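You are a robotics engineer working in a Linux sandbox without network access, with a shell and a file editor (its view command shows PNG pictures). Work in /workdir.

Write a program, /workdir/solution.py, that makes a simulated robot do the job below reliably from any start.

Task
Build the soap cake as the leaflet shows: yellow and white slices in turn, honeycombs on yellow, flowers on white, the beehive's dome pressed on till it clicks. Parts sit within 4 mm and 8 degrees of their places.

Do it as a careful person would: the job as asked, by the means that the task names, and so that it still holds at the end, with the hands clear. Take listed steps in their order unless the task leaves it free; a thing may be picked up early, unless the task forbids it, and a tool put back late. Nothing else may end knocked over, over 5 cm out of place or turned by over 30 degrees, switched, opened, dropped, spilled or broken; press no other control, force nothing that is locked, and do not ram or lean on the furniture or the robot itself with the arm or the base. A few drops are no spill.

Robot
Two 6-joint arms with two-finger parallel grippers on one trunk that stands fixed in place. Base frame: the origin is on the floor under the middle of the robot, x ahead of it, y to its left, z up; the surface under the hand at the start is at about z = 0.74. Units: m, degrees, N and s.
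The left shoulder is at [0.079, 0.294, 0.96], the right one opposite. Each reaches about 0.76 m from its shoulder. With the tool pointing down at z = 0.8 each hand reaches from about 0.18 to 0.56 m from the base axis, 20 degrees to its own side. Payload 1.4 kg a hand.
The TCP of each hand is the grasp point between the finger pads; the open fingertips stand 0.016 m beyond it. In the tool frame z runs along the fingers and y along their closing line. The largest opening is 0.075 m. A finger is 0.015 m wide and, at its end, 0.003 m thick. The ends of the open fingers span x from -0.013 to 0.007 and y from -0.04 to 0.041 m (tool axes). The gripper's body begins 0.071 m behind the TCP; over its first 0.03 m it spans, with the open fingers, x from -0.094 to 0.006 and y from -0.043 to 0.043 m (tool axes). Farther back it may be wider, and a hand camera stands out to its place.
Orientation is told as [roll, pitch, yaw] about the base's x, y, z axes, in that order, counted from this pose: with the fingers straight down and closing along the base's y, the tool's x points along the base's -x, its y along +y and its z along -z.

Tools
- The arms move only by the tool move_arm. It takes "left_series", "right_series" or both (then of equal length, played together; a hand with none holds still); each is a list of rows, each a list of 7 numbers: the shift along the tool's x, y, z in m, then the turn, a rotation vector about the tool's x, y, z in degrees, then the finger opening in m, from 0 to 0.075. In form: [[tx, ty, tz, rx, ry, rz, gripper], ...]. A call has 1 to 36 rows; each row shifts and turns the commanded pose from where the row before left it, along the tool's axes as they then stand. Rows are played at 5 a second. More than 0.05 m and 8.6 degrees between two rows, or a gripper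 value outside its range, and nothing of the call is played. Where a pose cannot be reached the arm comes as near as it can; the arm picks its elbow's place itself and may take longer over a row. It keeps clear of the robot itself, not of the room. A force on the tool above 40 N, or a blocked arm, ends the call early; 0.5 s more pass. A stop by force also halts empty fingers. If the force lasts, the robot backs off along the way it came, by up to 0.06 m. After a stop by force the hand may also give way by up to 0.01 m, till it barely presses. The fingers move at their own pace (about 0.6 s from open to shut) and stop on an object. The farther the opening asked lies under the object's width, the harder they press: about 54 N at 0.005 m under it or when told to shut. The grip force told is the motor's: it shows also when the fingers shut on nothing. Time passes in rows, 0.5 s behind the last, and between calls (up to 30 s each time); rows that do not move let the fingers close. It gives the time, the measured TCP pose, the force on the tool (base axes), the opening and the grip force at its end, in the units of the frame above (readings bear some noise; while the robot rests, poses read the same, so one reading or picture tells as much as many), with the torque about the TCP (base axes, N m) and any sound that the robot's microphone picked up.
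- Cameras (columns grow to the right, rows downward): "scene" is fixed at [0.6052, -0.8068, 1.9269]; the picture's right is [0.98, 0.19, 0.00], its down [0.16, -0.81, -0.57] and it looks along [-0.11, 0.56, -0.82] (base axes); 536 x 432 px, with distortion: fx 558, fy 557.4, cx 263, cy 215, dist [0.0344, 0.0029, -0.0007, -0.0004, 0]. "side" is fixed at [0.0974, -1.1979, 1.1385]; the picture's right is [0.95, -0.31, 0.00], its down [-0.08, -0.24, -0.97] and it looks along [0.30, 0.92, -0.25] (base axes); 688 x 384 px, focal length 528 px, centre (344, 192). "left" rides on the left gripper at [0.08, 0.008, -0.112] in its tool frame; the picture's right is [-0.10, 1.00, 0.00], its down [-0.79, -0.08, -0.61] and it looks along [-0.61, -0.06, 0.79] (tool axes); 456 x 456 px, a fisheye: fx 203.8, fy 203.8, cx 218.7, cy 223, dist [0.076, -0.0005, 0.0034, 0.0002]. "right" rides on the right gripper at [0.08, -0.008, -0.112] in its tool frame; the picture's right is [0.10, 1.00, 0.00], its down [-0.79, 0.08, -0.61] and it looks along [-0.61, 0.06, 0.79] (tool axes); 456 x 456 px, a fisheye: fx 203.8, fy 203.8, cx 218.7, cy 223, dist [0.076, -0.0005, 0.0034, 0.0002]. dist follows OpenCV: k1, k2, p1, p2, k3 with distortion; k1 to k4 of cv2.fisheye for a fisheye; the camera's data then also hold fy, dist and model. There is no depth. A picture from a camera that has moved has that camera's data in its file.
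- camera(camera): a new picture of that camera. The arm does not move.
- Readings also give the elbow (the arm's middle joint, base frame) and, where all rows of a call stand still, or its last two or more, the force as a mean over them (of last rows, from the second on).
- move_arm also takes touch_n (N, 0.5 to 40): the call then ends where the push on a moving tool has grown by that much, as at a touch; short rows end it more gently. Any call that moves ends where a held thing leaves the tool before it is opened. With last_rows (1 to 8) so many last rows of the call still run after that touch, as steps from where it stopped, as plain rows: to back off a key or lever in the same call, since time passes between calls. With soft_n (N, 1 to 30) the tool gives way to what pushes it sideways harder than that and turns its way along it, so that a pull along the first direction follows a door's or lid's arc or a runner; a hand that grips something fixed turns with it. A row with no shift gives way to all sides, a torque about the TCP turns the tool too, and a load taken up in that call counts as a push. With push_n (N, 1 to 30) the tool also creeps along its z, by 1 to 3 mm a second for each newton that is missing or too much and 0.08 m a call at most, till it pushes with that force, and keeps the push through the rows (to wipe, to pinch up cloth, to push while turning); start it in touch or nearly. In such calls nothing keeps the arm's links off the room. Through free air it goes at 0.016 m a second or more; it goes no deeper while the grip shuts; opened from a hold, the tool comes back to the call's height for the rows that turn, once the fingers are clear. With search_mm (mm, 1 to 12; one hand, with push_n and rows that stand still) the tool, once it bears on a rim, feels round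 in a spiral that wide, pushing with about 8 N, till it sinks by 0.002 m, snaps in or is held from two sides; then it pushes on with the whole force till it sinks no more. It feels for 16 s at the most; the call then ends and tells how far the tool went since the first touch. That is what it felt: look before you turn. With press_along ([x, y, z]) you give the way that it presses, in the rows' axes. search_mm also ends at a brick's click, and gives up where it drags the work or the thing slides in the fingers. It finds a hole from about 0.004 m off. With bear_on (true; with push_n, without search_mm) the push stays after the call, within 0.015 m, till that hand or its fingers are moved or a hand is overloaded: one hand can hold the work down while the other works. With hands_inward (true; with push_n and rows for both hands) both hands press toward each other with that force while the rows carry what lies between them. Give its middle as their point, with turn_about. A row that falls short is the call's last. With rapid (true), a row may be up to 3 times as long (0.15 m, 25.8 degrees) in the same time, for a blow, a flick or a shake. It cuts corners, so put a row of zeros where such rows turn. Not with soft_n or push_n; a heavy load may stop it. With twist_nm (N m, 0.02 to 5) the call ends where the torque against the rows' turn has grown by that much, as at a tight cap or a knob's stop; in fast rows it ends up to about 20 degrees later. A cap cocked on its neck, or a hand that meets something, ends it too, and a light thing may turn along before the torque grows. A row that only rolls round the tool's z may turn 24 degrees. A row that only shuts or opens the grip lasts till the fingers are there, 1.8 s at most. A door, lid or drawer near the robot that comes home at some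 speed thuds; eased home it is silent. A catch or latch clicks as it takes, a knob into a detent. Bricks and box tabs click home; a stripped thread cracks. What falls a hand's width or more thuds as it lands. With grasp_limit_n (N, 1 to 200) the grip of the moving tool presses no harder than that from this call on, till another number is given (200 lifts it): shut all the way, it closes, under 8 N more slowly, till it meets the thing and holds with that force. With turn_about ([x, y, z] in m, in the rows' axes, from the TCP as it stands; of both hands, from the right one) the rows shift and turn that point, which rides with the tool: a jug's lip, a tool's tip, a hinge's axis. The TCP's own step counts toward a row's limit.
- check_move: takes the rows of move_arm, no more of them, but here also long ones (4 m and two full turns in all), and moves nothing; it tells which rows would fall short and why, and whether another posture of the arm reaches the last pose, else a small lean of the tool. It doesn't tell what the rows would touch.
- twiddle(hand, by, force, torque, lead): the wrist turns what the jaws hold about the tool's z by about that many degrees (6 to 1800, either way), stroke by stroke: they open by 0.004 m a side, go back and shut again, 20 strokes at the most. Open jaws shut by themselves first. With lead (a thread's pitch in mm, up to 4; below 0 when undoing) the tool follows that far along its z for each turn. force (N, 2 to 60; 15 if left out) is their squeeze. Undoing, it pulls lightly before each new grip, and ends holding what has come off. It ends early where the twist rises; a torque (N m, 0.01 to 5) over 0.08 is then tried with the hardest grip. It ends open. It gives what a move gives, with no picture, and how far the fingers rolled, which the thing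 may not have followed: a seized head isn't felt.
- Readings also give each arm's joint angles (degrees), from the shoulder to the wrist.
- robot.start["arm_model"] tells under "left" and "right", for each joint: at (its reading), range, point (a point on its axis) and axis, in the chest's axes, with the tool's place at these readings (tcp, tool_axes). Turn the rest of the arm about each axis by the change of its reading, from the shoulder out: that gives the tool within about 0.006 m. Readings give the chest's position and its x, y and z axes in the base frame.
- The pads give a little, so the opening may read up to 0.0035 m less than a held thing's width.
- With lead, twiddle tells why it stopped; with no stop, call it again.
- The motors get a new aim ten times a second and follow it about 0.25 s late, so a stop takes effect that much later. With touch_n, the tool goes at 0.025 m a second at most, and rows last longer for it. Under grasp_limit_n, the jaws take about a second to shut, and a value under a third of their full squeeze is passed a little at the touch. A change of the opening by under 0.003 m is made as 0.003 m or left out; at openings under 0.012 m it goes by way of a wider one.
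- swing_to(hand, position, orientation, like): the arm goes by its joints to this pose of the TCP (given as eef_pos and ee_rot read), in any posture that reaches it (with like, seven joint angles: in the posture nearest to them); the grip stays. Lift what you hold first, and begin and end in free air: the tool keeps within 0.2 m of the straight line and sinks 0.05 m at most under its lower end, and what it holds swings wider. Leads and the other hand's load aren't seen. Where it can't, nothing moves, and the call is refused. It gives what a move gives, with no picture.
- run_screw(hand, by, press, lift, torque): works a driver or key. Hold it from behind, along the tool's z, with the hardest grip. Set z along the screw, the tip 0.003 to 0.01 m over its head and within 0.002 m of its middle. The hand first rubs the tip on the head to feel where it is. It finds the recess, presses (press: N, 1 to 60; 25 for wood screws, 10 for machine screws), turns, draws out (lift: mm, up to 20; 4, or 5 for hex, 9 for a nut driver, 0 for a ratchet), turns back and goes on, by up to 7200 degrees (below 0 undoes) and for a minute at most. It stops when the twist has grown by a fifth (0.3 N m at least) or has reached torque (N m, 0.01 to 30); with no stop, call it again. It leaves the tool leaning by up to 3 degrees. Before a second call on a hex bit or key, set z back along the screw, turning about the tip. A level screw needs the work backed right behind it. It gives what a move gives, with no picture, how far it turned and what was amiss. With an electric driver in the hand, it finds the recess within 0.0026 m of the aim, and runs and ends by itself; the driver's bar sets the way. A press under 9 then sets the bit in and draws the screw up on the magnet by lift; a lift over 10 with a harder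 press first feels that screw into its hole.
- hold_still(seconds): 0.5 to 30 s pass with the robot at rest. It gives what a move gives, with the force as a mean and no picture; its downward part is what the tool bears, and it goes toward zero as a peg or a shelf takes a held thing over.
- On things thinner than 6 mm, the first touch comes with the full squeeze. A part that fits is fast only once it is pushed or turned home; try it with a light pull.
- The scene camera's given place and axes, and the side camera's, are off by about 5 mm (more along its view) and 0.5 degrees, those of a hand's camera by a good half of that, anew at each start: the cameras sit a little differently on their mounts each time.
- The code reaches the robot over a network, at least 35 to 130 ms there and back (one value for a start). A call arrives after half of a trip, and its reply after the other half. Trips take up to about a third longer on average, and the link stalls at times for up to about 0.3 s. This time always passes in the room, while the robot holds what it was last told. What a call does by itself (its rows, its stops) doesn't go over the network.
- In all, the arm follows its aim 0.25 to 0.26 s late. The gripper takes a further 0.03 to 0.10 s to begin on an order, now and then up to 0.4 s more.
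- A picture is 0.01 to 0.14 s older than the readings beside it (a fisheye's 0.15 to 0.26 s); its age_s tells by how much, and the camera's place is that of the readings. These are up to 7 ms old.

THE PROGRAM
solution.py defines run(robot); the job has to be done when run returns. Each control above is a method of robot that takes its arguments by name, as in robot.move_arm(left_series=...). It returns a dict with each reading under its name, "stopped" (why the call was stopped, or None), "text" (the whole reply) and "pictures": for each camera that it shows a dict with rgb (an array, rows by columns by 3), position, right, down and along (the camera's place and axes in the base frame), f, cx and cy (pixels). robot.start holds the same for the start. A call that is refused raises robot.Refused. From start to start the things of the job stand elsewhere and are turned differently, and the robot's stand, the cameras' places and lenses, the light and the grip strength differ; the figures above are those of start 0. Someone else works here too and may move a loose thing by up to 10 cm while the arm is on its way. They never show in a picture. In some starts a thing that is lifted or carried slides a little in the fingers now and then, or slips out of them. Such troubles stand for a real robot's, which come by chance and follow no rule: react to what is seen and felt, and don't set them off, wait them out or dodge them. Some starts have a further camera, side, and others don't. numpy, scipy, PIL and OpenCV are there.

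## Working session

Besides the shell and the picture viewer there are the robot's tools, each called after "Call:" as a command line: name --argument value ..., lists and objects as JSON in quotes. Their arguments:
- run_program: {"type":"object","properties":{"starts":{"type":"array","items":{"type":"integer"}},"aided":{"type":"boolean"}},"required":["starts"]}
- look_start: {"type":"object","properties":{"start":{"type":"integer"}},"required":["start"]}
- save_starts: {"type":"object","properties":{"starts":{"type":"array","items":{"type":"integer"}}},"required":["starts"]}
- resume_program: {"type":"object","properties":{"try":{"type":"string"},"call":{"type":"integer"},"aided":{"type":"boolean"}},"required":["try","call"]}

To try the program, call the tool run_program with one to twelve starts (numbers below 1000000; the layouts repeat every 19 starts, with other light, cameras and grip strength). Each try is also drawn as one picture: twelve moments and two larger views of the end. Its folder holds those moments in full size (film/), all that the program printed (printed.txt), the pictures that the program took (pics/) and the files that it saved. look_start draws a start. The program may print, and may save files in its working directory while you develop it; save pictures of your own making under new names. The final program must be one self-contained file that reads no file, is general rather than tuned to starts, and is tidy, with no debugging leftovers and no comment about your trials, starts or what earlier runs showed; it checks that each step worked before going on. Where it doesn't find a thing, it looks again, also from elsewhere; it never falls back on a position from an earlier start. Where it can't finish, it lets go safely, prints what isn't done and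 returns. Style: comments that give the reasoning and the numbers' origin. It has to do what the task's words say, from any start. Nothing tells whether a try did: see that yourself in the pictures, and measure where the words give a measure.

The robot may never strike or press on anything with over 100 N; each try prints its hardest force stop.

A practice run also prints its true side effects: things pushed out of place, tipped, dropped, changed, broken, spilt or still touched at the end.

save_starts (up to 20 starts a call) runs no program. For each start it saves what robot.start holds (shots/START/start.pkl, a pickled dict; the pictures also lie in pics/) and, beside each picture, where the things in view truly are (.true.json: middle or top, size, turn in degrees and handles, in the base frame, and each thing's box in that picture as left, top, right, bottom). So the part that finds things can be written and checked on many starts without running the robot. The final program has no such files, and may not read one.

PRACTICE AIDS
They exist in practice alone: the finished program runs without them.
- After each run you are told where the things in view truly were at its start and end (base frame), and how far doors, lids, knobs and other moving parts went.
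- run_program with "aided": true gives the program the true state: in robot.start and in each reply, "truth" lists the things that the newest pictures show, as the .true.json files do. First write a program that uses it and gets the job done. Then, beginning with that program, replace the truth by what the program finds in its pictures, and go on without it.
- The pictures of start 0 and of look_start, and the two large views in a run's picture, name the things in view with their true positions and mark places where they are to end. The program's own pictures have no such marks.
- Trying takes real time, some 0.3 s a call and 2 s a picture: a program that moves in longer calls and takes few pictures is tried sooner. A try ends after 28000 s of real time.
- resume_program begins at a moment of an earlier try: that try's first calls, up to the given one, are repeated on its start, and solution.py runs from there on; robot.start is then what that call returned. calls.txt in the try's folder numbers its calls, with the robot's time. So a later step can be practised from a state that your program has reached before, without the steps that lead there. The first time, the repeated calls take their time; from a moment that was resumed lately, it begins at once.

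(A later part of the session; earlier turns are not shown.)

```bash
cd /workdir && cat src/40_belief.py src/50_hand.py src/60_scene.py
```

```text
# ---------------------------------------------------------------------------------------------
# What is believed about the arms and the things: one Kalman filter over all of them
# ---------------------------------------------------------------------------------------------

class Belief:
    """The joint covariance. Each member owns a slot of it and takes its own corrections."""

    def __init__(self):
        self.covariance, self.members = np.zeros((0, 0)), []

    def add(self, member, doubt):
        member.slot = slice(len(self.covariance), len(self.covariance) + len(doubt))
        self.covariance = block_diag(self.covariance, doubt)
        self.members.append(member)

    def rates(self, member, own):
        """Rates over the whole state, from those over one member's slot."""
        result = np.zeros((len(own), len(self.covariance)))
        result[:, member.slot] = own
        return result

    def doubt(self, rates):
        return rates @ self.covariance @ rates.T

    def restate(self, member, rates, noise):
        """The member's errors become these sums of the present errors, and some noise."""
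        self.covariance[member.slot] = rates @ self.covariance
        self.covariance[:, member.slot] = self.covariance @ rates.T
        self.covariance[member.slot, member.slot] += noise

    def loosen(self, member, noise):
        self.covariance[member.slot, member.slot] += noise

    def fuse(self, rates, information, pull):
        """Takes in a measurement given as its information and information times its value."""
        cross = self.covariance @ rates.T
        gain = cross @ np.linalg.inv(np.eye(len(rates)) + information @ rates @ cross)
        self.covariance -= gain @ information @ cross.T
        self.covariance = (self.covariance + self.covariance.T) / 2
        step = gain @ pull
        for member in self.members:
            member.correct(step[member.slot])

    def insist(self, rates, gaps, deviations):
        """Takes in that these sums of errors equal the gaps."""
        weights = np.ones(len(rates)) / np.square(deviations)
        self.fuse(rates, np.diag(weights), weights * gaps)


class Linkage:
    """Where an arm truly is, given its readings. Each joint is off by a fixed angle, by giving
    under its load, by play toward the side it last came from, and by a rest that changes as it
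    turns. The arm's base and the camera on the hand are off by a twist each."""
    JOINTS, REST, BASE, MOUNT = slice(0, 24), slice(18, 24), slice(24, 30), slice(30, 36)
    REST_SIZE = 0.12 * DEG      # what stays unexplained when many pictures of the plate are fitted

    def __init__(self, belief, start, side):
        self.belief, self.side = belief, side
        model, picture = start["arm_model"][side], start["pictures"][side]
        chest = pose(start["chest position"], squared(start["chest axes"]))
        self.told_base = chest @ pose([*model["point"][0][:2], 0])
        told_tool = pose(start[side + "_eef_pos"], chest[:3, :3] @ squared(model["tool_axes"]))
        self.told_mount = inverse(told_tool) @ self.told_camera(picture)
        self.figures, self.came_from = np.zeros(36), np.zeros(6)
        self.angles = backward(inverse(self.told_base) @ told_tool)
        # The task gives 2 to 6 degrees for the whole arm, and 3 mm and 0.3 degrees for the camera.
        joints = np.r_[[2.0] * 6, 0, 0.2, 0.3, 0.8, 0.8, 0, [0.1] * 6, [0.12] * 6] * DEG
        belief.add(self, block_diag(np.diag(joints ** 2), spread(0.6, 3), spread(0.4, 3)))
        self.refresh()

    @staticmethod
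    def told_camera(picture):
        return pose(picture["position"], squared([picture[k] for k in ("right", "down", "along")]))

    def joint_rates(self, angles):
        loads = weight_torques(*forward(angles))
        return np.hstack([np.eye(6), np.diag(loads), np.diag(self.came_from), np.eye(6)])

    def refresh(self):
        joint_rates = self.joint_rates(self.angles)
        tool, points, axes = forward(self.angles + joint_rates @ self.figures[self.JOINTS])
        self.base = nudged(self.told_base, self.figures[self.BASE])
        self.mount = nudged(self.told_mount, self.figures[self.MOUNT])
        self.tool = self.base @ tool
        self.camera = self.tool @ self.mount
        twists = twist_axes(self.base[:3, :3]) @ joint_twists(points, axes, tool[:3, 3])
        self.own_rates = np.hstack([twists @ joint_rates,
                                    lever(self.tool[:3, 3] - self.base[:3, 3]), np.zeros((6, 6))])

    def correct(self, step):
        self.figures += step
        self.refresh()

    def take_reading(self, told_tool):
        angles = backward(inverse(self.told_base) @ told_tool)
        moved, self.angles = angles - self.angles, angles
        self.came_from = np.clip(self.came_from + moved / (0.15 * DEG), -1, 1)
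        kept = np.ones(36)
        kept[self.REST] = np.exp(-np.abs(moved) / (15 * DEG)
                                 - 0.05 * np.minimum(np.abs(moved) / (0.3 * DEG), 1))
        self.figures *= kept
        self.belief.restate(self, self.belief.rates(self, np.diag(kept)),
                            np.diag((1 - kept ** 2) * self.REST_SIZE ** 2))
        self.refresh()

    def tool_rates(self, at):
        """Twist of a point that rides on the tool, for each error of the state."""
        return self.belief.rates(self, lever(at - self.tool[:3, 3]) @ self.own_rates)

    def camera_rates(self, at):
        mount = np.zeros((6, 36))
        mount[:, self.MOUNT] = lever(at - self.camera[:3, 3]) @ twist_axes(self.tool[:3, :3])
        return self.tool_rates(at) + self.belief.rates(self, mount)

    def told_for(self, tool):
        """The pose that the robot will read when the tool truly has this pose."""
        true = angles = backward(inverse(self.base) @ tool)
        for _ in range(2):
            angles = true - self.joint_rates(angles) @ self.figures[self.JOINTS]
        return self.told_base @ forward(angles)[0]

    def slack(self, tools):
        """Least angle that any joint has left to its stop; below zero out of reach."""
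        angles = backward(inverse(self.base) @ tools) - self.figures[:6]
        # Near the stretched arm the elbow hardly moves the hand: 20 degrees are its last 8 mm.
        low = JOINT_LOW + [0, 0, 20 * DEG, 0, 0, 0]
        return np.minimum(angles - low, JOINT_HIGH - angles).min(-1)


class Thing:
    """A thing of the job. While a hand holds it, its pose is kept in the tool's frame."""

    def __init__(self, belief, kind, frame, doubt):
        self.belief, self.kind, self.local, self.holder = belief, kind, frame, None
        self.trust = 0      # pictures that showed it again, less those that should have
        self.seen = None    # the last view that showed it
        belief.add(self, doubt)

    @property
    def frame(self):
        return self.local if self.holder is None else self.holder.tool @ self.local

    @property
    def position(self):
        return self.frame[:3, 3]

    def correct(self, step):
        self.local = nudged(self.local, step)

    def rates(self):
        if self.holder is None:
            return self.belief.rates(self, np.eye(6))
        return (self.belief.rates(self, twist_axes(self.holder.tool[:3, :3]))
                + self.holder.tool_rates(self.position))

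    def pass_to(self, holder, noise):
        """From now on it rides with this hand (None: it stands), give or take the noise."""
        frame, rates = self.frame, self.rates()
        if holder is not None:
            rates = twist_axes(holder.tool[:3, :3].T) @ (rates - holder.tool_rates(self.position))
            frame = inverse(holder.tool) @ frame
        self.local, self.holder = frame, holder
        self.belief.restate(self, rates, noise)


# ---------------------------------------------------------------------------------------------
# Moving one hand. All poses here are true ones; the linkage turns them into commands.
# ---------------------------------------------------------------------------------------------

class Setback(Exception):
    """A step did not work out."""


def eased(strides):
    """Shares of a way that is so many full strides long, with two shorter ones at each end."""
    count = int(strides) + 3 if strides > 1 else 1 + int(3 * strides)
    steps = np.minimum(np.minimum(np.arange(count), np.arange(count)[::-1]) + 1, 3)
    return np.cumsum(steps) / steps.sum()


def straight(start, end, pace=30 * MM):
    """Poses along a straight line, at most `pace` and 7 degrees apart."""
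    twist = twist_between(start, end)
    strides = max(length(twist[3:]) / pace, length(twist[:3]) / (7 * DEG))
    return [nudged(start, twist * share) for share in eased(strides)]


class Hand(Linkage):
    def __init__(self, belief, robot, side):
        super().__init__(belief, robot.start, side)
        self.robot, self.sign = robot, 1 if side == "left" else -1
        self.opening, self.load = OPEN, None
        self.command, self.lead = None, np.zeros(3)
        self.grey = np.zeros(2, np.float32)     # the tint that its camera gives to the table
        self.take_reply(robot.start)

    def take_reply(self, reply):
        rotation = Rotation.from_euler("xyz", reply[self.side + "_ee_rot"], degrees=True)
        self.take_reading(pose(reply[self.side + "_eef_pos"], rotation.as_matrix() @ DOWN))
        self.width, self.reply = reply[self.side + "_width"], reply

    def restart(self):
        """Rows count from the last command, which isn't told; a swing on the spot sets it."""
        self.command, self.lead = self.told_for(self.tool), np.zeros(3)
        rotation = Rotation.from_matrix(self.command[:3, :3] @ DOWN)
        self.take_reply(self.robot.swing_to(
            hand=self.side, position=self.command[:3, 3].tolist(),
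            orientation=rotation.as_euler("xyz", degrees=True).tolist(),
            like=self.reply[self.side + "_joint angles"]))

    def play(self, commands, rest=2, **options):
        """One row for each command. The joints need two more rows to come to rest."""
        rows = []
        for goal in commands:
            last = self.command
            twist = twist_between(last, goal)
            count = int(max(length(twist[3:]) / (49 * MM), length(twist[:3]) / (8.5 * DEG))) + 1
            for part in range(count):
                command = nudged(last, twist * (part + 1) / count)
                step = twist_between(np.eye(4), inverse(self.command) @ command)
                rows.append([*step[3:].tolist(), *(step[:3] / DEG).tolist(), self.opening])
                self.command = command
        rows += [[0, 0, 0, 0, 0, 0, self.opening]] * rest
        for first in range(0, len(rows), 36):
            self.take_reply(self.robot.move_arm(**{self.side + "_series": rows[first:first + 36]},
                                                **options))
            if self.reply["stopped"]:
                reason = self.reply["stopped"]
                self.restart()
                raise Setback(f"the {self.side} arm stopped: {reason}")

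    def follow(self, way):
        self.lead = np.zeros(3)
        self.play([self.told_for(tool) for tool in way])

    def miss(self, target):
        """The shift that is missing to a tool pose, at the foot of the load or at the fingers."""
        point = PINCH if self.load is None else self.load.local[:3, 3]
        return carry(target, point) - carry(self.tool, point)

    def approach(self, target, learn, pace=15 * MM):
        """Friction keeps the joints some mm behind their command, and by much the same as long as
        the hand keeps going down. So the command leads; a share of each miss is added to that."""
        self.play(straight(self.command, shifted(self.told_for(target), self.lead), pace))
        miss = self.miss(target)
        self.lead += np.clip(miss, -6 * MM, 6 * MM) * learn
        return miss

    def set_fingers(self, opening):
        self.opening = opening
        self.play([], rest=4)

    def swing(self, start, end):
        """Poses from start to end by the joints, which is always in reach, on an even slope."""
        first, last = (backward(inverse(self.base) @ tool) for tool in (start, end))
        twists = [twist_between(*(forward(first + (last - first) * (share + ahead))[0]
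                                  for ahead in (0, 0.1))) for share in (0, 0.45, 0.9)]
        strides = 10 * max(max(length(twist[3:]) / (42 * MM), length(twist[:3]) / (7.5 * DEG))
                           for twist in twists)
        way = []
        for share in eased(strides):
            tool = self.base @ forward(first + (last - first) * share)[0]
            level = raised(tool, start[2, 3] + (end - start)[2, 3] * share - tool[2, 3])
            way.append(self.within_reach(level))
        return way

    def within_reach(self, tool):
        """The pose, drawn toward the shoulder as far as the elbow needs it."""
        inward = unit((self.base - tool)[:3, 3] * [1, 1, 0])
        while backward(inverse(self.base) @ tool)[2] - self.figures[2] < JOINT_LOW[2] + 13 * DEG:
            tool = shifted(tool, inward * 2 * MM)
        return tool

    def azimuth(self, point):
        return np.arctan2(*(point - self.base[:3, 3])[1::-1])

    def drawn_in(self, azimuth):
        """A pose high over the near part of the table."""
        return self.base @ pose([*polar(0.27, azimuth), 0.02], tool_axes(azimuth, 0))

    def photograph(self):
        picture = self.robot.camera(camera=self.side)["pictures"][self.side]
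        self.take_reading(self.told_camera(picture) @ inverse(self.told_mount))
        return View(picture, self)


# ---------------------------------------------------------------------------------------------
# Following things in pictures
# ---------------------------------------------------------------------------------------------

def box(x_range, y_range, top):
    return prism(list(itertools.product(x_range, y_range)), 0.6, top)


class Scene:
    GOOD = 0.5      # right fits score 0.55 to 0.95, fits to the wrong edges mostly under 0.4
    SHOVE = spread(6, 4)    # how far a thing may get by sliding in the fingers or by a touch

    def __init__(self, robot):
        self.belief, self.things, self.mats = Belief(), [], np.zeros((0, 3))
        self.hands = [Hand(self.belief, robot, side) for side in ("left", "right")]

    def of_kind(self, kind):
        return [thing for thing in self.things if thing.kind is kind]

    @property
    def middle(self):
        """The table and all that is on it are laid out about the plate."""
        return self.of_kind(PLATE)[0].position[1] if self.of_kind(PLATE) else 0.0

    def solids(self, but):
        return [thing.kind.shape.blocks.placed(thing.frame)
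                for thing in self.things if thing is not but]

    def screens(self, hand, but=None):
        """All that can hide something from this hand's camera."""
        return Blocks.joined(self.solids(but) + [
            gripper(round(other.width / MM), other is not hand).blocks.placed(other.tool)
            for other in self.hands])

    def obstacles(self, but=None):
        """The things, the table, the robot's stand and the two walls (measured in pictures)."""
        return Blocks.joined(self.solids(but) + [Blocks.around([
            box((0, 1), (-1, 1), TABLE - MM), box((-0.2, 0.16), (-0.6, 0.6), 0.895),
            box((0.91, 1), (-1, 1), 1.5), box((0, 1), (self.middle + 0.64, 1), 1.5)])])

    def accept(self, fit, rates):
        """Blur and shading shift an edge by a part of a pixel, and alike in every picture. That
        bounds what one fit can tell, most of all about distance, which it takes from size."""
        sight = fit.frame[:3, 3] - fit.view.eye
        pixel, span = length(sight) / fit.view.focal[0], np.ptp(fit.outline.pixels, axis=0).max()
        bias = block_diag(np.eye(3) * (0.4 / span) ** 2,
                          np.eye(3) * (0.15 * pixel) ** 2
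                          + np.outer(sight, sight) * (0.3 / span) ** 2)
        damping = np.linalg.inv(np.eye(6) + fit.information @ bias)
        self.belief.fuse(rates, damping @ fit.information, damping @ fit.pull)

    def match_fingers(self, view):
        """The fingers show where the camera sits on the hand."""
        hand = view.hand
        rates = hand.tool_rates(hand.tool[:3, 3]) - hand.camera_rates(hand.tool[:3, 3])
        fit = Fit(view, finger_outline(round(hand.width / MM, 1)), hand.tool,
                  self.belief.doubt(rates))
        if fit.score > 0.65:
            self.accept(fit, rates)

    def fit(self, view, thing, more=0.0):
        """Fits a thing where it is expected, with some more doubt if asked; changes nothing."""
        rates = thing.rates() - view.hand.camera_rates(thing.position)
        fit = Fit(view, thing.kind.shape, thing.frame, self.belief.doubt(rates) + more,
                  self.screens(view.hand, thing), thing.kind.period)
        fit.rates = rates
        return fit

    def follow(self, view, thing):
        """Corrects the belief by a thing's outline; if that isn't there, looks a little around."""
        fit = self.fit(view, thing)
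        if fit.share < 0.3:
            return
        if thing.holder or fit.score < 0.6 or fit.oddness > 20:
            wide = self.fit(view, thing, self.SHOVE)
            if wide.share > 0.4 and wide.score > max(fit.score + 0.07, 0.6):
                self.belief.loosen(thing, self.SHOVE)
                fit = wide
        if fit.score > self.GOOD and fit.oddness < 30:
            self.accept(fit, fit.rates)
            thing.trust, thing.seen = min(thing.trust + 1, 4), view
        elif fit.share > 0.6:
            thing.trust -= 5 if fit.score < 0.3 and fit.paint(thing.kind) < 0.15 else 1

    def study(self, view):
        """Follows the known things in a picture, and looks for those that are lacking."""
        if view.hand.load is None:
            self.match_fingers(view)
        for thing in sorted(self.things, key=lambda thing: (thing.kind is not PLATE, -thing.trust,
                                                            length(thing.position - view.eye))):
            if length(thing.position - view.eye) < 0.42 and thing.kind is not LEAFLET:
                self.follow(view, thing)
        self.things = [thing for thing in self.things if thing.trust >= 0 or thing.holder]
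        if not self.of_kind(PLATE):
            self.discover(view, [PLATE])
        if self.of_kind(PLATE) and not self.of_kind(LEAFLET):
            self.discover_leaflet(view)
        if self.of_kind(LEAFLET) and self.lacking():
            self.discover(view, self.lacking())
            self.note_mats(view)

    def lacking(self):
        return [kind for kind in PARTS
                if sum(thing.trust > 0 for thing in self.of_kind(kind)) < kind.count]

    def note_mats(self, view):
        """Green places under the camera. A part is not put down across a mat's edge."""
        grid = np.mgrid[-0.2:0.2:0.01, -0.2:0.2:0.01, 0:1].reshape(3, -1).T
        grid += [*view.eye[:2].round(2), TABLE + MAT]
        pixels = view.project(grid)
        green = view.shows(pixels) & (view.look_up(view.tints, pixels)[:, 0] < -0.15)
        self.mats = np.unique(np.vstack([self.mats, grid[green]]).round(3), axis=0)

    def discover_leaflet(self, view):
        """It stands somewhere behind the plate. It matters as an obstacle, and because its
        drawings of the parts must not be taken for parts."""
        foot, screens = self.of_kind(PLATE)[0].position, self.screens(view.hand)
        starts = [flat_pose(foot + [x, y, 0]) for x in np.arange(0.16, 0.31, 0.035)
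                  for y in np.arange(-0.07, 0.08, 0.035)]
        outline = Outline(view, LEAFLET.shape, starts[len(starts) // 2], screens)
        if (outline.points[:, 2] < 0.01).sum() < 110 or length(foot - view.eye) > 0.4:
            return      # less than two thirds of its lower edge are in clear view
        fit = max((Fit(view, LEAFLET.shape, start, spread([0.3, 1, 2], [10, 10, 2]), screens)
                   for start in starts), key=lambda fit: fit.score)
        if fit.score > self.GOOD:
            thing = Thing(self.belief, LEAFLET, fit.start, spread(20, 100))
            fit.information, fit.pull = np.eye(6) * 1e6, fit.twist * 1e6
            self.accept(fit, thing.rates() - view.hand.camera_rates(thing.position))
            self.things.append(thing)

    def discover(self, view, kinds):
        screens, maps, found = self.screens(view.hand), {}, []
        for kind in kinds:
            level = TABLE + MAT / 2 + round(kind.top / (20 * MM)) * 20 * MM - 3 * MM
            if level not in maps:
                maps[level] = TopMap(view, level, self.middle, screens)
            for top, yaw in maps[level].likely_places(kind):
                sight = (top - view.eye) / (top - view.eye)[2]
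                foot = top + sight * (TABLE + MAT / 2 + kind.top - level) - UP * kind.top
                # Its height under the camera is in doubt, and with it its place along the sight.
                height = self.belief.doubt(view.hand.camera_rates(foot))[5, 5] + (3 * MM) ** 2
                doubt = spread([4, 4, {0: 0.1, 360: 8}.get(round(kind.period / DEG), 60)],
                               np.array([1, 1, 0]) * (6 if kind in (PLATE, HIVE) else 2.5))
                doubt[3:, 3:] += np.outer(sight, sight) * height
                fit = Fit(view, kind.shape, flat_pose(foot, yaw), doubt, screens, kind.period)
                if fit.score > self.GOOD + 0.05 and fit.share > (0.4 if kind is PLATE else 0.7):
                    paint = 1.0 if kind is PLATE else fit.paint(kind)
                    if paint > 0.4:
                        found.append((fit.score * paint ** 0.3, fit, kind))
        for _, fit, kind in sorted(found, key=lambda entry: -entry[0]):
            if all(length((thing.position - fit.frame[:3, 3])[:2])
                   > 0.8 * (thing.kind.inner + kind.inner) for thing in self.things):
                # The plate lies flat on the table; the others may lie on a mat or its edge.
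                flat = kind is PLATE
                thing = Thing(self.belief, kind, fit.start, spread(
                    [0.02, 0.02, 60] if flat else [5, 5, 60], [50, 50, 9 if flat else 3]))
                self.accept(fit, thing.rates() - view.hand.camera_rates(thing.position))
                if flat:
                    self.belief.insist(thing.rates()[5:], [TABLE - thing.position[2]], 0.1 * MM)
                    thing.local = flat_pose(thing.position,
                                            wrapped(yaw_of(thing.frame), kind.period))
                self.things.append(thing)
```

```bash
cd /workdir && cat src/70_plan.py src/80_job.py
```

```text
# ---------------------------------------------------------------------------------------------
# Planning: which hand takes a part how, where it is put down in between, and on which way
# ---------------------------------------------------------------------------------------------

class Seat:
    """A place for a part: a pose on another seat's part, or with no base on the table. The part
    starts to engage `entry` mm above it, and is clear of its neighbours `clear` mm above it."""

    def __init__(self, kind, base, local, entry=0.0, clear=0.0):
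        self.kind, self.base, self.local, self.part = kind, base, local, None
        self.entry, self.clear = entry * MM, max(entry, clear) * MM
        self.play = 1.1 * MM if base else 5 * MM

    @property
    def frame(self):
        return self.local if self.base is None else self.base.part.frame @ self.local

    def spins(self):
        """Turns about its axis after which the part sits just as well."""
        step = 30 * DEG if self.base is None else self.kind.period or 15 * DEG
        return [flat_pose((0, 0, 0), yaw) for yaw in np.arange(0, 6.28, step)]

    def misfit(self, thing):
        """How far off a thing is, as a share of the 4 mm and 8 degrees that the task allows."""
        off = inverse(self.frame) @ thing.frame
        yaw = wrapped(yaw_of(off), self.kind.period) if self.kind.period else 0.0
        return max(length(off[:3, 3]) / (4 * MM), np.hypot(yaw, lean_of(off)) / (8 * DEG))


def free_spots(scene, kind, count=8):
    """Bare places on the table that both hands reach with ease."""
    grid = np.mgrid[0.24:0.5:0.02, -0.3:0.3:0.02, TABLE:1].reshape(3, -1).T
    reach = np.max([length((grid - hand.base[:3, 3])[:, :2]) for hand in scene.hands], 0)
    radius = length(kind.shape.points[:, :2]).max()
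    solids, spots = Blocks.joined(scene.solids(None)), []
    for spot in grid[np.argsort(reach - 0.5 * grid[:, 0])]:
        if (len(spots) < count and all(length(spot - other) > 0.039 for other in spots)
                and length(scene.mats - spot).min(initial=1) > radius + 15 * MM
                and solids.clearance(spot[None] + 0.012 * UP, 0.1) > radius + 22 * MM):
            spots.append(spot)
    return [Seat(kind, None, flat_pose(spot)) for spot in spots]


def spare(width, at_pick):
    """Opening that leaves room for errors: 6 mm a side to take a part, 4 mm to leave it."""
    return min(max(width + (12 if at_pick else 8) * MM, 18 * MM), OPEN)


class Plan:
    """The cheapest way of a thing to one of the seats, in up to three carries. A carry needs one
    hold that works at both its ends. Collisions are slow to test, so only the best way is tested,
    till one is found that stands. Gives its cost, and hand, hold and end of its first carry."""
    CARRY = 4.0     # cost of a carry; 1 is about 35 degrees of tilt or a joint 12 degrees from its stop

    def __init__(self, scene, thing, seats):
        self.obstacles, self.thing = scene.obstacles(thing), thing
        self.ends = [(seat, spin) for seat in seats + free_spots(scene, thing.kind)
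                     for spin in seat.spins()]
        self.frames = np.array([thing.frame] + [seat.frame @ spin for seat, spin in self.ends])
        self.final = np.array([False] + [seat in seats for seat, _ in self.ends])
        self.options = list(itertools.product(scene.hands, HOLDS[thing.kind]))
        self.costs = np.hstack([self.posture_costs(hand, HOLDS[thing.kind]) for hand in scene.hands])
        if thing.holder:
            self.options.append((thing.holder, thing.holder.hold))
            self.costs = np.hstack([self.costs,
                                    self.posture_costs(thing.holder, [thing.holder.hold])])
            self.costs[0, :-1], self.costs[0, -1] = np.inf, 0
        tested = {(0, len(self.options) - 1)} if thing.holder else set()
        while True:
            self.cost, way = self.cheapest()
            untested = [step for step in way if step not in tested]
            if not untested:
                break
            tested.add(untested[0])
            self.costs[untested[0]] += self.crowding(*untested[0])
        if way:
            self.hand, self.hold = self.options[way[0][1]]
            self.seat, self.spin = self.ends[way[1][0] - 1]

    def posture_costs(self, hand, holds):
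        tools = self.frames[:, None] @ np.array([hold.tool for hold in holds])
        slack = hand.slack(tools) / DEG
        tilt = (np.pi - lean_of(tools)) / DEG
        # A tilted hand's camera sees flatly, and so judges badly how far out a peg is.
        costs = ((tilt / 35) ** 2 + self.final[:, None] * (tilt / 26) ** 4
                 + np.maximum(24 - slack, 0) / 12 + [hold.cost for hold in holds])
        return np.where(slack > 1, costs, np.inf)

    def cheapest(self):
        to_go = np.where(self.final, 0, np.inf)
        for _ in range(3):
            onward = self.costs[1:] + to_go[1:, None]
            totals = self.costs + onward.min(0) + self.CARRY
            to_go = np.where(self.final, 0, totals.min(1))
        way, place = [], 0
        while to_go[0] < np.inf and not self.final[place]:
            option = totals[place].argmin()
            way.append((place, option))
            place = onward[:, option].argmin() + 1
            way.append((place, option))
        return to_go[0], way

    def crowding(self, place, option):
        """No hold that touches anything; a cost for one that comes within 8 mm of a neighbour."""
        hold, frame = self.options[option][1], self.frames[place]
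        body = gripper(round(spare(hold.width, not self.final[place]) / MM))
        if self.obstacles.gap_to(body, frame @ hold.tool) < 1.5 * MM:
            return np.inf
        gap = self.obstacles.gap_to(body, raised(frame @ hold.tool, 5 * MM))
        return max(8 - gap / MM, 0) ** 2 / 8


def route(scene, hand, goal):
    """Poses that take a hand straight up, across at the lowest free height, and straight down."""
    obstacles, start = scene.obstacles(hand.load), hand.tool
    body = gripper(round(max(hand.width, hand.opening) / MM))

    def free(way, room):
        return all(obstacles.gap_to(body, tool) > room and (
            hand.load is None or obstacles.gap_to(hand.load.kind.shape, tool @ hand.load.local) > room)
                   for one, other in zip(way, way[1:]) for tool in straight(one, other, 40 * MM))

    inner = [hand.drawn_in(hand.azimuth(tool[:3, 3])) for tool in (start, goal)]
    for room, stops in itertools.product((14 * MM, 5 * MM), ([], inner[:1], inner[1:], inner)):
        for height in np.arange(min(start[2, 3], goal[2, 3]), 1.0, 15 * MM):
            tops = [hand.within_reach(raised(tool, max(height - tool[2, 3], 0)))
                    for tool in (start, *stops, goal)]
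            across = [tool for ends in zip(tops, tops[1:]) for tool in hand.swing(*ends)]
            if free(tops[:1] + across, room):
                return straight(start, tops[0]) + across + straight(tops[-1], goal)
    raise Setback("there is no free way")


# ---------------------------------------------------------------------------------------------
# The job
# ---------------------------------------------------------------------------------------------

class Builder:
    def __init__(self, robot):
        self.robot, self.scene = robot, Scene(robot)
        self.belief, self.hands, self.active = self.scene.belief, self.scene.hands, None
        self.plate = Seat(PLATE, None, np.eye(4))
        # Heights and radii are the parts' own. Yellow lies on the plate's axes, as in the leaflet.
        slices = [Seat((YELLOW, WHITE)[sector % 2], self.plate,
                       flat_pose([*polar(61.3 * MM, sector * 45 * DEG), 14 * MM], sector * 45 * DEG),
                       5, 41) for sector in range(8)]
        hive = Seat(HIVE, self.plate, pose(UP * 14 * MM), 10.3, 41)
        self.seats = slices + [hive] + [
            Seat(kind, hive, pose(UP * height * MM), 96.2 - height)
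            for kind, height in ((BIG_RING, 59.9), (SMALL_RING, 73.7), (DOME, 87.5))] + [
            Seat(COMB if seat.kind is YELLOW else FLOWER, seat, pose(UP * 40.35 * MM), 14)
            for seat in slices]

    # Moving and looking

    def travel(self, hand, goal):
        """One hand works at a time; the other waits high up on its own side."""
        if self.active not in (None, hand):
            self.park(self.active)
        self.active = hand
        hand.follow(route(self.scene, hand, goal))

    def park(self, hand):
        hand.follow(route(self.scene, hand, hand.drawn_in(hand.sign * 20 * DEG)))

    def look(self, hand):
        view = hand.photograph()
        self.scene.study(view)
        return view

    def look_at(self, x, y, distance=0.19, hands=None):
        """Looks at a place on the table as steeply as a hand can, from over the tallest part."""
        point, obstacles, choices = np.array([x, y, TABLE]), self.scene.obstacles(), []
        for hand, tilt in itertools.product(hands or self.hands, range(-10, 46, 5)):
            axes = tool_axes(hand.azimuth(point), tilt * DEG)
            tool = pose(point - axes @ [0.03, 0, distance], axes)
            tool[2, 3] = max(tool[2, 3], TABLE + 0.14)
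            if hand.slack(tool) > 5 * DEG and obstacles.gap_to(gripper(75), tool) > 18 * MM:
                choices.append((abs(tilt - 5) + 12 * (hand is not self.active), hand, tool))
        if choices:
            _, hand, tool = min(choices, key=lambda choice: choice[0])
            hand.opening = OPEN
            self.travel(hand, tool)
            return self.look(hand)

    def find_plate(self):
        """The plate and the leaflet behind it; each hand's camera gets to see the plate."""
        for x, y in itertools.product((0.46, 0.4, 0.52), (0.06, -0.1, 0.22)):
            if not self.scene.of_kind(PLATE):
                self.look_at(x, y)
        for ahead, aside in itertools.product((0.0, 0.05, -0.05), (0, 0.07, -0.07)):
            for hand in sorted(self.hands, key=lambda hand: hand is not self.active):
                for plate in self.scene.of_kind(PLATE):
                    self.look_at(*plate.position[:2] + [ahead, aside + 0.05 * hand.sign],
                                 hands=[hand])
            if self.scene.of_kind(LEAFLET) and self.scene.of_kind(PLATE):
                self.plate.part = self.scene.of_kind(PLATE)[0]
                return
        raise Setback("the plate or the leaflet is not to be seen")

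    def find_parts(self):
        """Looks over the table in rows, more densely each time, till every part is found twice."""
        for xs, ys in (((0.28, 0.47, 0.66), (0.46, 0.25, 0.0, -0.25, -0.46)),
                       ((0.37, 0.56, 0.74), (-0.55, -0.35, -0.13, 0.13, 0.35, 0.55))):
            for row, y in enumerate(ys):
                for x in xs[::-1 if row % 2 else 1]:
                    if self.scene.lacking():
                        self.look_at(x, self.scene.middle + y)
            for thing in self.scene.things:
                if thing.trust == 0 and thing.kind in self.scene.lacking():
                    self.look_at(*thing.position[:2], 0.15)

    # Carrying one part

    def fetch(self, thing, hand, hold):
        depth = thing.kind.shape.height - hold.floor
        hand.opening = spare(hold.width, True)
        planned = thing.frame
        self.travel(hand, raised(planned @ hold.tool, depth + 30 * MM))
        for heights in ((depth + 15 * MM, depth + 4 * MM), (4 * MM, 0)):
            view = self.look(hand)
            moved = twist_between(planned, thing.frame)
            if thing.seen is not view:
                thing.trust -= 1
                raise Setback(f"the {thing.kind.name} is not seen where it was")
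            if length(moved[3:]) > 6 * MM or length(moved[:3]) > 12 * DEG:
                raise Setback(f"the {thing.kind.name} lies otherwise than planned")
            for height in heights:
                hand.approach(raised(thing.frame @ hold.tool, height), 0.7)
        hand.set_fingers(0.0)
        if not max(hold.width - 5 * MM, MM) < hand.width < hold.width + 3 * MM:
            raise Setback(f"the fingers shut to {hand.width / MM:.1f} mm on the {thing.kind.name}")
        # The fingers push it to their middle and square to their faces.
        thing.pass_to(hand, spread([2, 1.5, 3], [0.6, 2, 0.6]))
        hand.load, hand.hold = thing, copy.copy(hold)
        hand.follow(straight(hand.tool, hand.within_reach(raised(hand.tool, 30 * MM))))
        self.check_load(hand)

    def check_load(self, hand):
        thing = hand.load
        self.belief.loosen(thing, spread(0.5, 0.3))
        self.look(hand)
        if hand.width < max(hand.hold.width - 6 * MM, MM):
            raise Setback(f"the {thing.kind.name} has slipped out")
        hand.hold.tool = inverse(thing.local)

    def deliver(self, hand, seat, spin):
        thing = hand.load

        def over(height):
            return raised(seat.frame @ spin @ inverse(thing.local), height)

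        self.travel(hand, hand.within_reach(over(seat.clear + 28 * MM)))
        self.check_load(hand)
        hand.approach(over(seat.clear + 17 * MM), 0.9)
        if seat.clear > seat.entry:
            hand.approach(over(seat.clear + 6 * MM), 0.6)
        for attempt in range(6):
            if attempt:
                hand.approach(over(seat.entry + 18 * MM), 0)
            hand.approach(over(seat.entry + 9 * MM), 0.6)
            self.check_load(hand)
            if length(hand.approach(over(seat.entry + 3 * MM), 0.5)[:2]) > seat.play:
                continue
            if self.sink(hand, over, seat.entry):
                break
        else:
            raise Setback(f"the {thing.kind.name} did not go down")
        self.check_load(hand)
        if thing.kind is DOME:
            self.press(hand)
        self.release(hand)

    def sink(self, hand, over, entry):
        """Lowers the load in steps; tells whether nothing held it up."""
        for height in np.linspace(entry - 5 * MM, 0, int(entry / (14 * MM)) + 2):
            miss = hand.approach(over(max(height, 0)), [0.3, 0.3, 0], 8 * MM)
            if miss[2] < -2 * MM:
                miss = hand.approach(over(max(height, 0) - 3 * MM), 0, 8 * MM) + 3 * MM * UP
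            if miss[2] < -3 * MM and not (hand.load.kind is DOME and height == 0):
                return False
        return True

    def press(self, hand):
        for _ in range(8):
            hand.play([raised(hand.command, -2.5 * MM)])
            if "click" in hand.reply["text"]:
                break

    def release(self, hand):
        thing, hand.load = hand.load, None
        thing.pass_to(None, spread(2, 1))
        hand.set_fingers(spare(hand.hold.width, False))
        rise = thing.kind.shape.height - hand.hold.floor + 25 * MM
        hand.play(straight(hand.command, hand.told_for(hand.within_reach(raised(hand.tool, rise)))))
        self.look(hand)

    def is_filled(self, seat):
        if seat.part in self.scene.things and seat.misfit(seat.part) < 1:
            return True
        seat.part = next((thing for thing in self.scene.of_kind(seat.kind)
                          if not thing.holder and seat.misfit(thing) < 0.7), None)
        return seat.part is not None

    def fill(self, kind):
        seats = [seat for seat in self.seats if seat.kind is kind]
        for _ in range(4 + 3 * len(seats)):
            free = [seat for seat in seats if not self.is_filled(seat)]
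            if not free:
                return True
            try:
                held = [hand.load for hand in self.hands if hand.load]
                loose = held or [thing for thing in self.scene.of_kind(kind)
                                 if all(thing is not seat.part for seat in seats)]
                if not loose:
                    self.find_parts()
                    continue
                plan = min((Plan(self.scene, thing, free) for thing in loose),
                           key=lambda plan: plan.cost)
                if plan.cost == np.inf:
                    return False
                if not held:
                    self.fetch(plan.thing, plan.hand, plan.hold)
                    plan = Plan(self.scene, plan.thing, free)
                self.deliver(plan.hand, plan.seat, plan.spin)
            except Setback as setback:
                print(setback)
                self.recover()
        return False

    def recover(self):
        hand = self.active
        if hand.load and hand.width < max(hand.hold.width - 6 * MM, MM):
            self.scene.things.remove(hand.load)
            hand.load = None
        if hand.load is None:
            hand.set_fingers(max(hand.opening, min(hand.width + 12 * MM, OPEN)))
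        hand.follow(straight(hand.tool, hand.within_reach(raised(hand.tool, 30 * MM))))

    def build(self):
        for hand in self.hands:
            hand.restart()
            hand.follow(hand.swing(hand.tool, hand.drawn_in(hand.sign * 20 * DEG)))
        self.find_plate()
        self.find_parts()
        for kind in PARTS:
            if not self.fill(kind):
                print("not done:", kind.name)
                break
        self.park(self.active)


def run(robot):
    Builder(robot).build()
```

```bash
cd /workdir && cat dev/rec.py dev/core.py dev/sh.py dev/parfit.py dev/setg.py dev/x_sv.py; ls runs; ls runs/013*
```

```text
import pickle as _pk, time as _tm, traceback as _tb
class Recorder:
    def __init__(s,robot): s._r=robot; s.start=robot.start; s.Refused=robot.Refused; s.log=[('start',{},s.slim(robot.start))]
    @staticmethod
    def slim(r):
        r=dict(r);r['pictures']={k:{a:b for a,b in p.items() if a!='rgb'} for k,p in r.get('pictures',{}).items()};return r
    def __getattr__(s,name):
        if name.startswith('_'): raise AttributeError(name)
        def f(**kw):
            r=getattr(s._r,name)(**kw); s.log.append((name,kw,s.slim(r))); return r
        return f
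_R=[None];_T=[];_V={}
def _n(): return len(_R[0].log)-1
def _t(*a): _T.append('%d '%_n()+' '.join(str(x) for x in a))
def _f(v,k=1): return '['+' '.join(('%.'+str(k)+'f')%x for x in np.ravel(v))+']'
def _wrap(cls,name,before=None,after=None):
    old=getattr(cls,name)
    def new(s,*a,**k):
        if before: before(s,*a,**k)
        r=old(s,*a,**k)
        if after: after(s,r,*a,**k)
        return r
    setattr(cls,name,new)
def _hd(h,T): 
    return 'head %.0f tilt %.0f slack %.0f'%(wrapped(np.arctan2(-T[0,1],T[1,1])-h.azimuth(T[:3,3]))/DEG,np.arcsin(np.clip(T[2,0],-1,1))/-DEG,h.slack(T)/DEG)
_F=[]
_wrap(Fit,'__init__',after=lambda s,r,*a,**k:_F.append(s))
_wrap(Scene,'accept',before=lambda s,fit,rates:setattr(fit,'taken',True))
def _studied(s,r,view):
    _V[_n()]=dict(cam=view.frame,side=view.hand.side,tool=view.hand.tool,things=[(t.kind.name,t.frame,t.trust,bool(t.holder),t.seen is view) for t in s.things],
      fits=[(f.outline.pixels.astype(np.float32),f.score,f.share,f.oddness,getattr(f,'taken',False),hasattr(f,'rates'),[k for k in SHAPES if SHAPES[k] is f.shape] or ['fing']) for f in _F if hasattr(f,'outline')]);_F.clear()
    h=view.hand
    if h.load: 
        L=h.load.local@h.hold.tool;_t('   held',h.load.seen is view,'moved',_f(twist_between(inverse(h.hold.tool),h.load.local)/np.r_[[DEG]*3,[MM]*3]))
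_wrap(Scene,'study',after=_studied)
def _played(h,r,c,*a,**k):
    x=[l for l in h.reply['text'].split('\n') if not l.startswith(('left','right','chest','time'))]
    if x: _t('     text',x)
_S=[]
_wrap(Hand,'play',after=_played)
_wrap(Hand,'approach',after=lambda h,m,T,*a,**k:_t('    z %.1f'%((T[2,3]-TABLE)/MM),'miss',_f(m/MM),'lead',_f(h.lead/MM),'F',_f(h.reply[h.side+'_ft_force'],0)))
_wrap(Builder,'sink',before=lambda b,h,over,e:_t('   sink'),after=lambda b,r,h,over,e:_t('   sunk',r,_f(h.miss(over(0))/MM)))
_wrap(Hand,'set_fingers',after=lambda h,r,o:_t('   fingers %.1f -> %.1f, %.0f N'%(o/MM,h.width/MM,h.reply[h.side+'_finger_force'])))
_wrap(Builder,'fetch',before=lambda b,t,h,hold:_t('FETCH',t.kind.name,_f(t.position/MM,0),'lean %.0f'%(lean_of(t.frame)/DEG),h.side,'w %.0f floor %.0f'%(hold.width/MM,hold.floor/MM),_hd(h,t.frame@hold.tool)))
def _off(seat,t):
    o=inverse(seat.frame)@t.frame;return _f(o[:3,3]/MM)+' yaw %.1f lean %.1f'%(wrapped(yaw_of(o),seat.kind.period or 1e-9)/DEG,lean_of(o)/DEG)
def _deliver(b,h,seat,spin): b._x=h.load;_t(' DELIVER','seat %d'%b.seats.index(seat) if seat.base else 'spot',_f(seat.frame[:3,3]/MM,0),_hd(h,seat.frame@spin@inverse(h.load.local)))
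_wrap(Builder,'deliver',before=_deliver,after=lambda b,r,h,seat,spin:_t(' PLACED',_off(seat,b._x),'trust',b._x.trust))
_wrap(Builder,'press',before=lambda b,h:_S.append(h),after=lambda b,r,h:_S.clear())
_wrap(Hand,'play',after=lambda h,*a,**k:_S and _t('    press',_f(h.tool[:3,3]/MM),'cmd-z %.1f'%((h.command[2,3]-h.told_for(h.tool)[2,3])/MM),_f(h.reply[h.side+'_ft_force'],0)))
_wrap(Builder,'find_parts',after=lambda b,r:_t('FOUND',' '.join(''.join(str(t.trust) for t in b.scene.of_kind(k)) or '-' for k in [PLATE]+PARTS)))
_wrap(Builder,'recover',before=lambda b,*a:(_S.clear(),_t('SETBACK',__import__('sys').exc_info()[1]),_K.append(1),len(_K)>_MAXK and 1/0))
_K=[];_MAXK=globals().get('_MAXK',6)
_B=[];_wrap(Builder,'__init__',after=lambda b,r,robot:_B.append(b))
def run(robot):
    r=_R[0]=Recorder(robot);t=_tm.time();c=_tm.process_time()
    try: job(r)
    except Exception: print(_tb.format_exc()[-900:]);_t('CRASH',_tb.format_exc())
    for s in _B[0].seats:
        if s.part: _t('END',s.kind.name,_off(s,s.part))
    _pk.dump(r.log,open('log.pkl','wb'));_pk.dump(_V,open('views.pkl','wb'));open('trace.txt','w').write('\n'.join(_T)+'\n')
    print('real %.0f cpu %.0f calls %d seated %d'%(_tm.time()-t,_tm.process_time()-c,len(r.log),sum(s.part is not None for s in _B[0].seats)))
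import glob,pickle,json,sys,time
for f in sorted(glob.glob('/workdir/src/*.py')): exec(compile(open(f).read(),f,'exec'))
from PIL import Image
np.set_printoptions(precision=2,suppress=True,linewidth=170)
def show(im,path='/workdir/v/a.png'): Image.fromarray(np.clip(im,0,255).astype(np.uint8)).save(path)
def mont(ims,n):
    h=max(i.shape[0] for i in ims);w=max(i.shape[1] for i in ims);M=np.zeros((h*((len(ims)+n-1)//n),w*n,3),np.uint8)
    for k,i in enumerate(ims): M[k//n*h:k//n*h+i.shape[0],k%n*w:k%n*w+i.shape[1]]=i
    return M
def camframe(p):
    u,_,v=np.linalg.svd(np.array([p['right'],p['down'],p['along']],float).T);return pose(p['position'],u@v)
def overlay(view,outlines,centre=None,half=45,k=4,text=''):
    if centre is None: x0,y0,w,h=0,0,456,300
    else: x0,y0,w,h=int(centre[0])-half,int(centre[1])-half,2*half,2*half
    im=cv2.warpAffine(view.rgb,np.array([[k,0,-k*x0],[0,k,-k*y0]],float),(int(w*k),int(h*k)),flags=cv2.INTER_CUBIC)
    for j,o in enumerate(outlines):
        for u in (o.pixels if hasattr(o,'pixels') else o): 
            q=tuple(np.round((u-[x0,y0])*k).astype(int));col=[(255,0,0),(0,255,255),(0,0,255),(0,255,0),(255,0,255)][j%5]
            cv2.rectangle(im,q,(q[0]+(k>2),q[1]+(k>2)),col,-1)
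    cv2.putText(im,text,(2,12),0,.42,(255,255,255));return im
def truth0(n):
    T={}
    for f in sorted(glob.glob(f'/workdir/shots/{n}/pics/*.true.json')):
        for t in json.load(open(f))['things']: T[(t['name'],tuple(t['centre']))]=t
    return list(T.values())
def start0(n): return pickle.load(open(f'/workdir/shots/{n}/start.pkl','rb'))
def load(run): return pickle.load(open(glob.glob(f'/workdir/runs/{run}*/log.pkl')[0],'rb'))
def pics(log): return [(kw['camera'],r['pictures'][kw['camera']]) for n,kw,r in log if n=='camera']
class Fixed:
    def __init__(s,c): s.camera=c;s.grey=np.zeros(2,np.float32)
class Dummy:
    def __init__(s,start): s.start=start
NAMES={'cake plate':'plate','soap honeycomb':'comb','soap flower':'flower','goat milk soap slice':'white','turmeric soap slice':'yellow'}
def tframe(t):
    k=NAMES[t['name']];y=t['yaw']*DEG;c=np.array(t['centre']);h=t['size'][2]/2
    return flat_pose(c-UP*h+(np.r_[polar(-(G['sx0']+G['sx1'])/2*MM,y),0] if k in('white','yellow') else 0),y)
def replay(log,scene):
    H={h.side:h for h in scene.hands}
    for n,kw,r in log[1:]:
        if n=='camera':
            h=H[kw['camera']];p=r['pictures'][h.side];h.take_reading(h.told_camera(p)@inverse(h.told_mount));yield View(p,h)
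        elif 'left_eef_pos' in r:
            for h in H.values(): h.take_reply(r)
SURVEYS=sorted(d.split('/')[-1] for d in glob.glob('/workdir/runs/0[01][09]_*'))
KN={'cake plate':PLATE,'soap honeycomb':COMB,'soap flower':FLOWER,'goat milk soap slice':WHITE,'turmeric soap slice':YELLOW}
KINDS=[PLATE]+PARTS
def rdir(run): return sorted(glob.glob(f'/workdir/runs/{run}*'))[0]
def views(run): return pickle.load(open(rdir(run)+'/views.pkl','rb'))
@functools.lru_cache(None)
def picfiles(run):
    F=sorted((f for f in glob.glob(rdir(run)+'/pics/*.png') if '/000_' not in f),key=lambda f:int(f.split('/')[-1].split('_')[0]))
    return dict(zip([int(l.split()[0]) for l in open(rdir(run)+'/calls.txt') if 'camera' in l],F))
def rgb(run,n): return np.array(Image.open(picfiles(run)[n]).convert('RGB'))
def told(r,side): return pose(r[side+'_eef_pos'],Rotation.from_euler('xyz',r[side+'_ee_rot'],degrees=True).as_matrix()@DOWN)
def moves(log):
    "n, side, command angles, read angles, kw, reply"
    S=log[0][2];cmd={};chest=pose(S["chest position"],squared(S["chest axes"]))
    B={s:inverse(chest@pose([*S['arm_model'][s]['point'][0][:2],0])) for s in('left','right')}
    for n,(name,kw,r) in enumerate(log):
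        if name=='swing_to': s=kw['hand'];cmd[s]=pose(kw['position'],Rotation.from_euler('xyz',kw['orientation'],degrees=True).as_matrix()@DOWN)
        elif name=='move_arm':
            s='left' if 'left_series' in kw else 'right'
            for row in kw[s+'_series']: cmd[s]=cmd[s]@pose(row[:3],turn(np.array(row[3:6])*DEG))
        else: continue
        yield n,s,backward(B[s]@cmd[s])/DEG,backward(B[s]@told(r,s))/DEG,kw,r
class V0: pass
def shot(run,n,half=None,k=3,marks=True,V=None,centre=(222,205)):
    V=V or views(run);v=V0();v.rgb=rgb(run,n);F=[f for f in V[n]['fits'] if f[5] or f[1]>.5] if n in V and marks else []
    im=overlay(v,[np.vstack([f[0] for f in F if f[4]==t]+[np.zeros((0,2))]) for t in(False,True)],None if half is None else centre,half,k,'%s %d'%(run,n))
    o=np.zeros(2) if half is None else np.array(centre)-half;seen={}
    for f in F:
        p=(f[0].mean(0)-o)*k;c=tuple((p/25).astype(int));seen[c]=seen.get(c,0)+1
        cv2.putText(im,f[6][0][:2]+'%d/%d'%(f[1]*100,f[3])+('' if f[5] else 'n'),(int(p[0])+10,int(p[1])+11*seen[c]),0,.4,(0,0,255) if f[4] else (200,0,0))
    return im
from core import *
# sh.py half k cols run:n,n,.. (n- : no marks)
half=int(sys.argv[1]) or None;k=float(sys.argv[2]);ims=[]
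for a in sys.argv[4:]:
    run,ns=a.split(':');V=views(run)
    for n in ns.split(','): ims.append(shot(run,int(n.rstrip('-')),half,k,not n.endswith('-'),V))
show(mont(ims,int(sys.argv[3])))
from core import *
def parfit(build,G,sig,groups,iters=4,reach=(2,1.5,1,.8,.8,.8),verbose=True):
    """groups: list of dict(frame, doubt, prior(frame), obs=[(view,key,others)]); build(G,key)->Shape"""
    names=list(sig);G0=dict(G)
    for it in range(iters):
        cache={}
        def shapes(key):
            if key not in cache:
                S=build(G,key);D=[]
                for n in names:
                    for e in (1e-4,-1e-4):
                        S2=build({**G,n:G[n]+e},key)
                        if S2.points.shape==S.points.shape: D.append((S2.points-S.points)/e);break
                    else: D.append(S.points*0)
                cache[key]=S,np.array(D)
            return cache[key]
        A=np.diag([1/sig[n]**2 for n in names]);b=A@np.array([G0[n]-G[n] for n in names]);keep=[];sc=[]
        for g in groups:
            Hn=np.zeros((6+len(names),)*2);bn=np.zeros(6+len(names));P=np.linalg.inv(g['doubt']);Hn[:6,:6]=P;bn[:6]=P@twist_between(g['frame'],g['prior'])
            for v,key,others,*rel in g['obs']:
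                S,D=shapes(key);X=g['frame']@rel[0] if rel else g['frame'];o=Outline(v,S,X,others)
                if o.size<20: continue
                r=reach[min(it,len(reach)-1)];gaps,clear=o.gaps(r);w=o.weights*clear/(1+(gaps/(.6*r))**2)**2*o.WORTH/o.BLUR**2/np.sqrt(150*o.size)
                R=o.rates(g['frame'][:3,3]);J=np.hstack([R,np.einsum('pnk,nk->np',D[:,o.index]@X[:3,:3].T,R[:,3:])])
                Hn+=J.T*w@J;bn+=J.T@(w*gaps);sc.append(o.weights@(clear*np.exp(-gaps**2))/o.weights.sum())
            K=np.linalg.solve(Hn[:6,:6],np.c_[Hn[:6,6:],bn[:6]]);A+=Hn[6:,6:]-Hn[6:,:6]@K[:,:-1];b+=bn[6:]-Hn[6:,:6]@K[:,-1];keep.append(K)
        d=np.linalg.solve(A,b)
        for n,x in zip(names,d): G[n]+=x
        for g,K in zip(groups,keep): g['frame']=nudged(g['frame'],K[:,-1]-K[:,:-1]@d)
        if verbose: print('score %.3f'%np.mean(sc),end='; ')
    sd=np.sqrt(np.diag(np.linalg.inv(A)))
    print({n:'%.2f(%.2f)'%(G[n],s) for n,s in zip(names,sd)})
    return G
import re,sys
s=open('/workdir/src/22_parts.py').read()
for a in sys.argv[1:]:
    k,v=a.split('=');s,n=re.subn(r'(?<=[ (])%s=[-\d.]+'%k,f'{k}={v}',s,count=1);assert n,k
open('/workdir/src/22_parts.py','w').write(s)
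PARTS_ALL=PARTS
Builder.fill=lambda b,kind: True
002_start0
003_start0
004_start0
005_start5
006_start3
007_start8
008_start8
009_start1
009_start8
010_start0
010_start10
010_start12
010_start14
010_start16
010_start17
010_start2
010_start3
010_start4
010_start6
011_start2
012_start2
013_start12
013_start2
013_start3
runs/013_start12:
calls.txt
film
film.png
log.pkl
pics
printed.txt
solution.py
trace.txt
views.pkl

runs/013_start2:
calls.txt
film
film.png
log.pkl
pics
printed.txt
solution.py
trace.txt
views.pkl

runs/013_start3:
calls.txt
film
film.png
log.pkl
pics
printed.txt
solution.py
trace.txt
views.pkl
```

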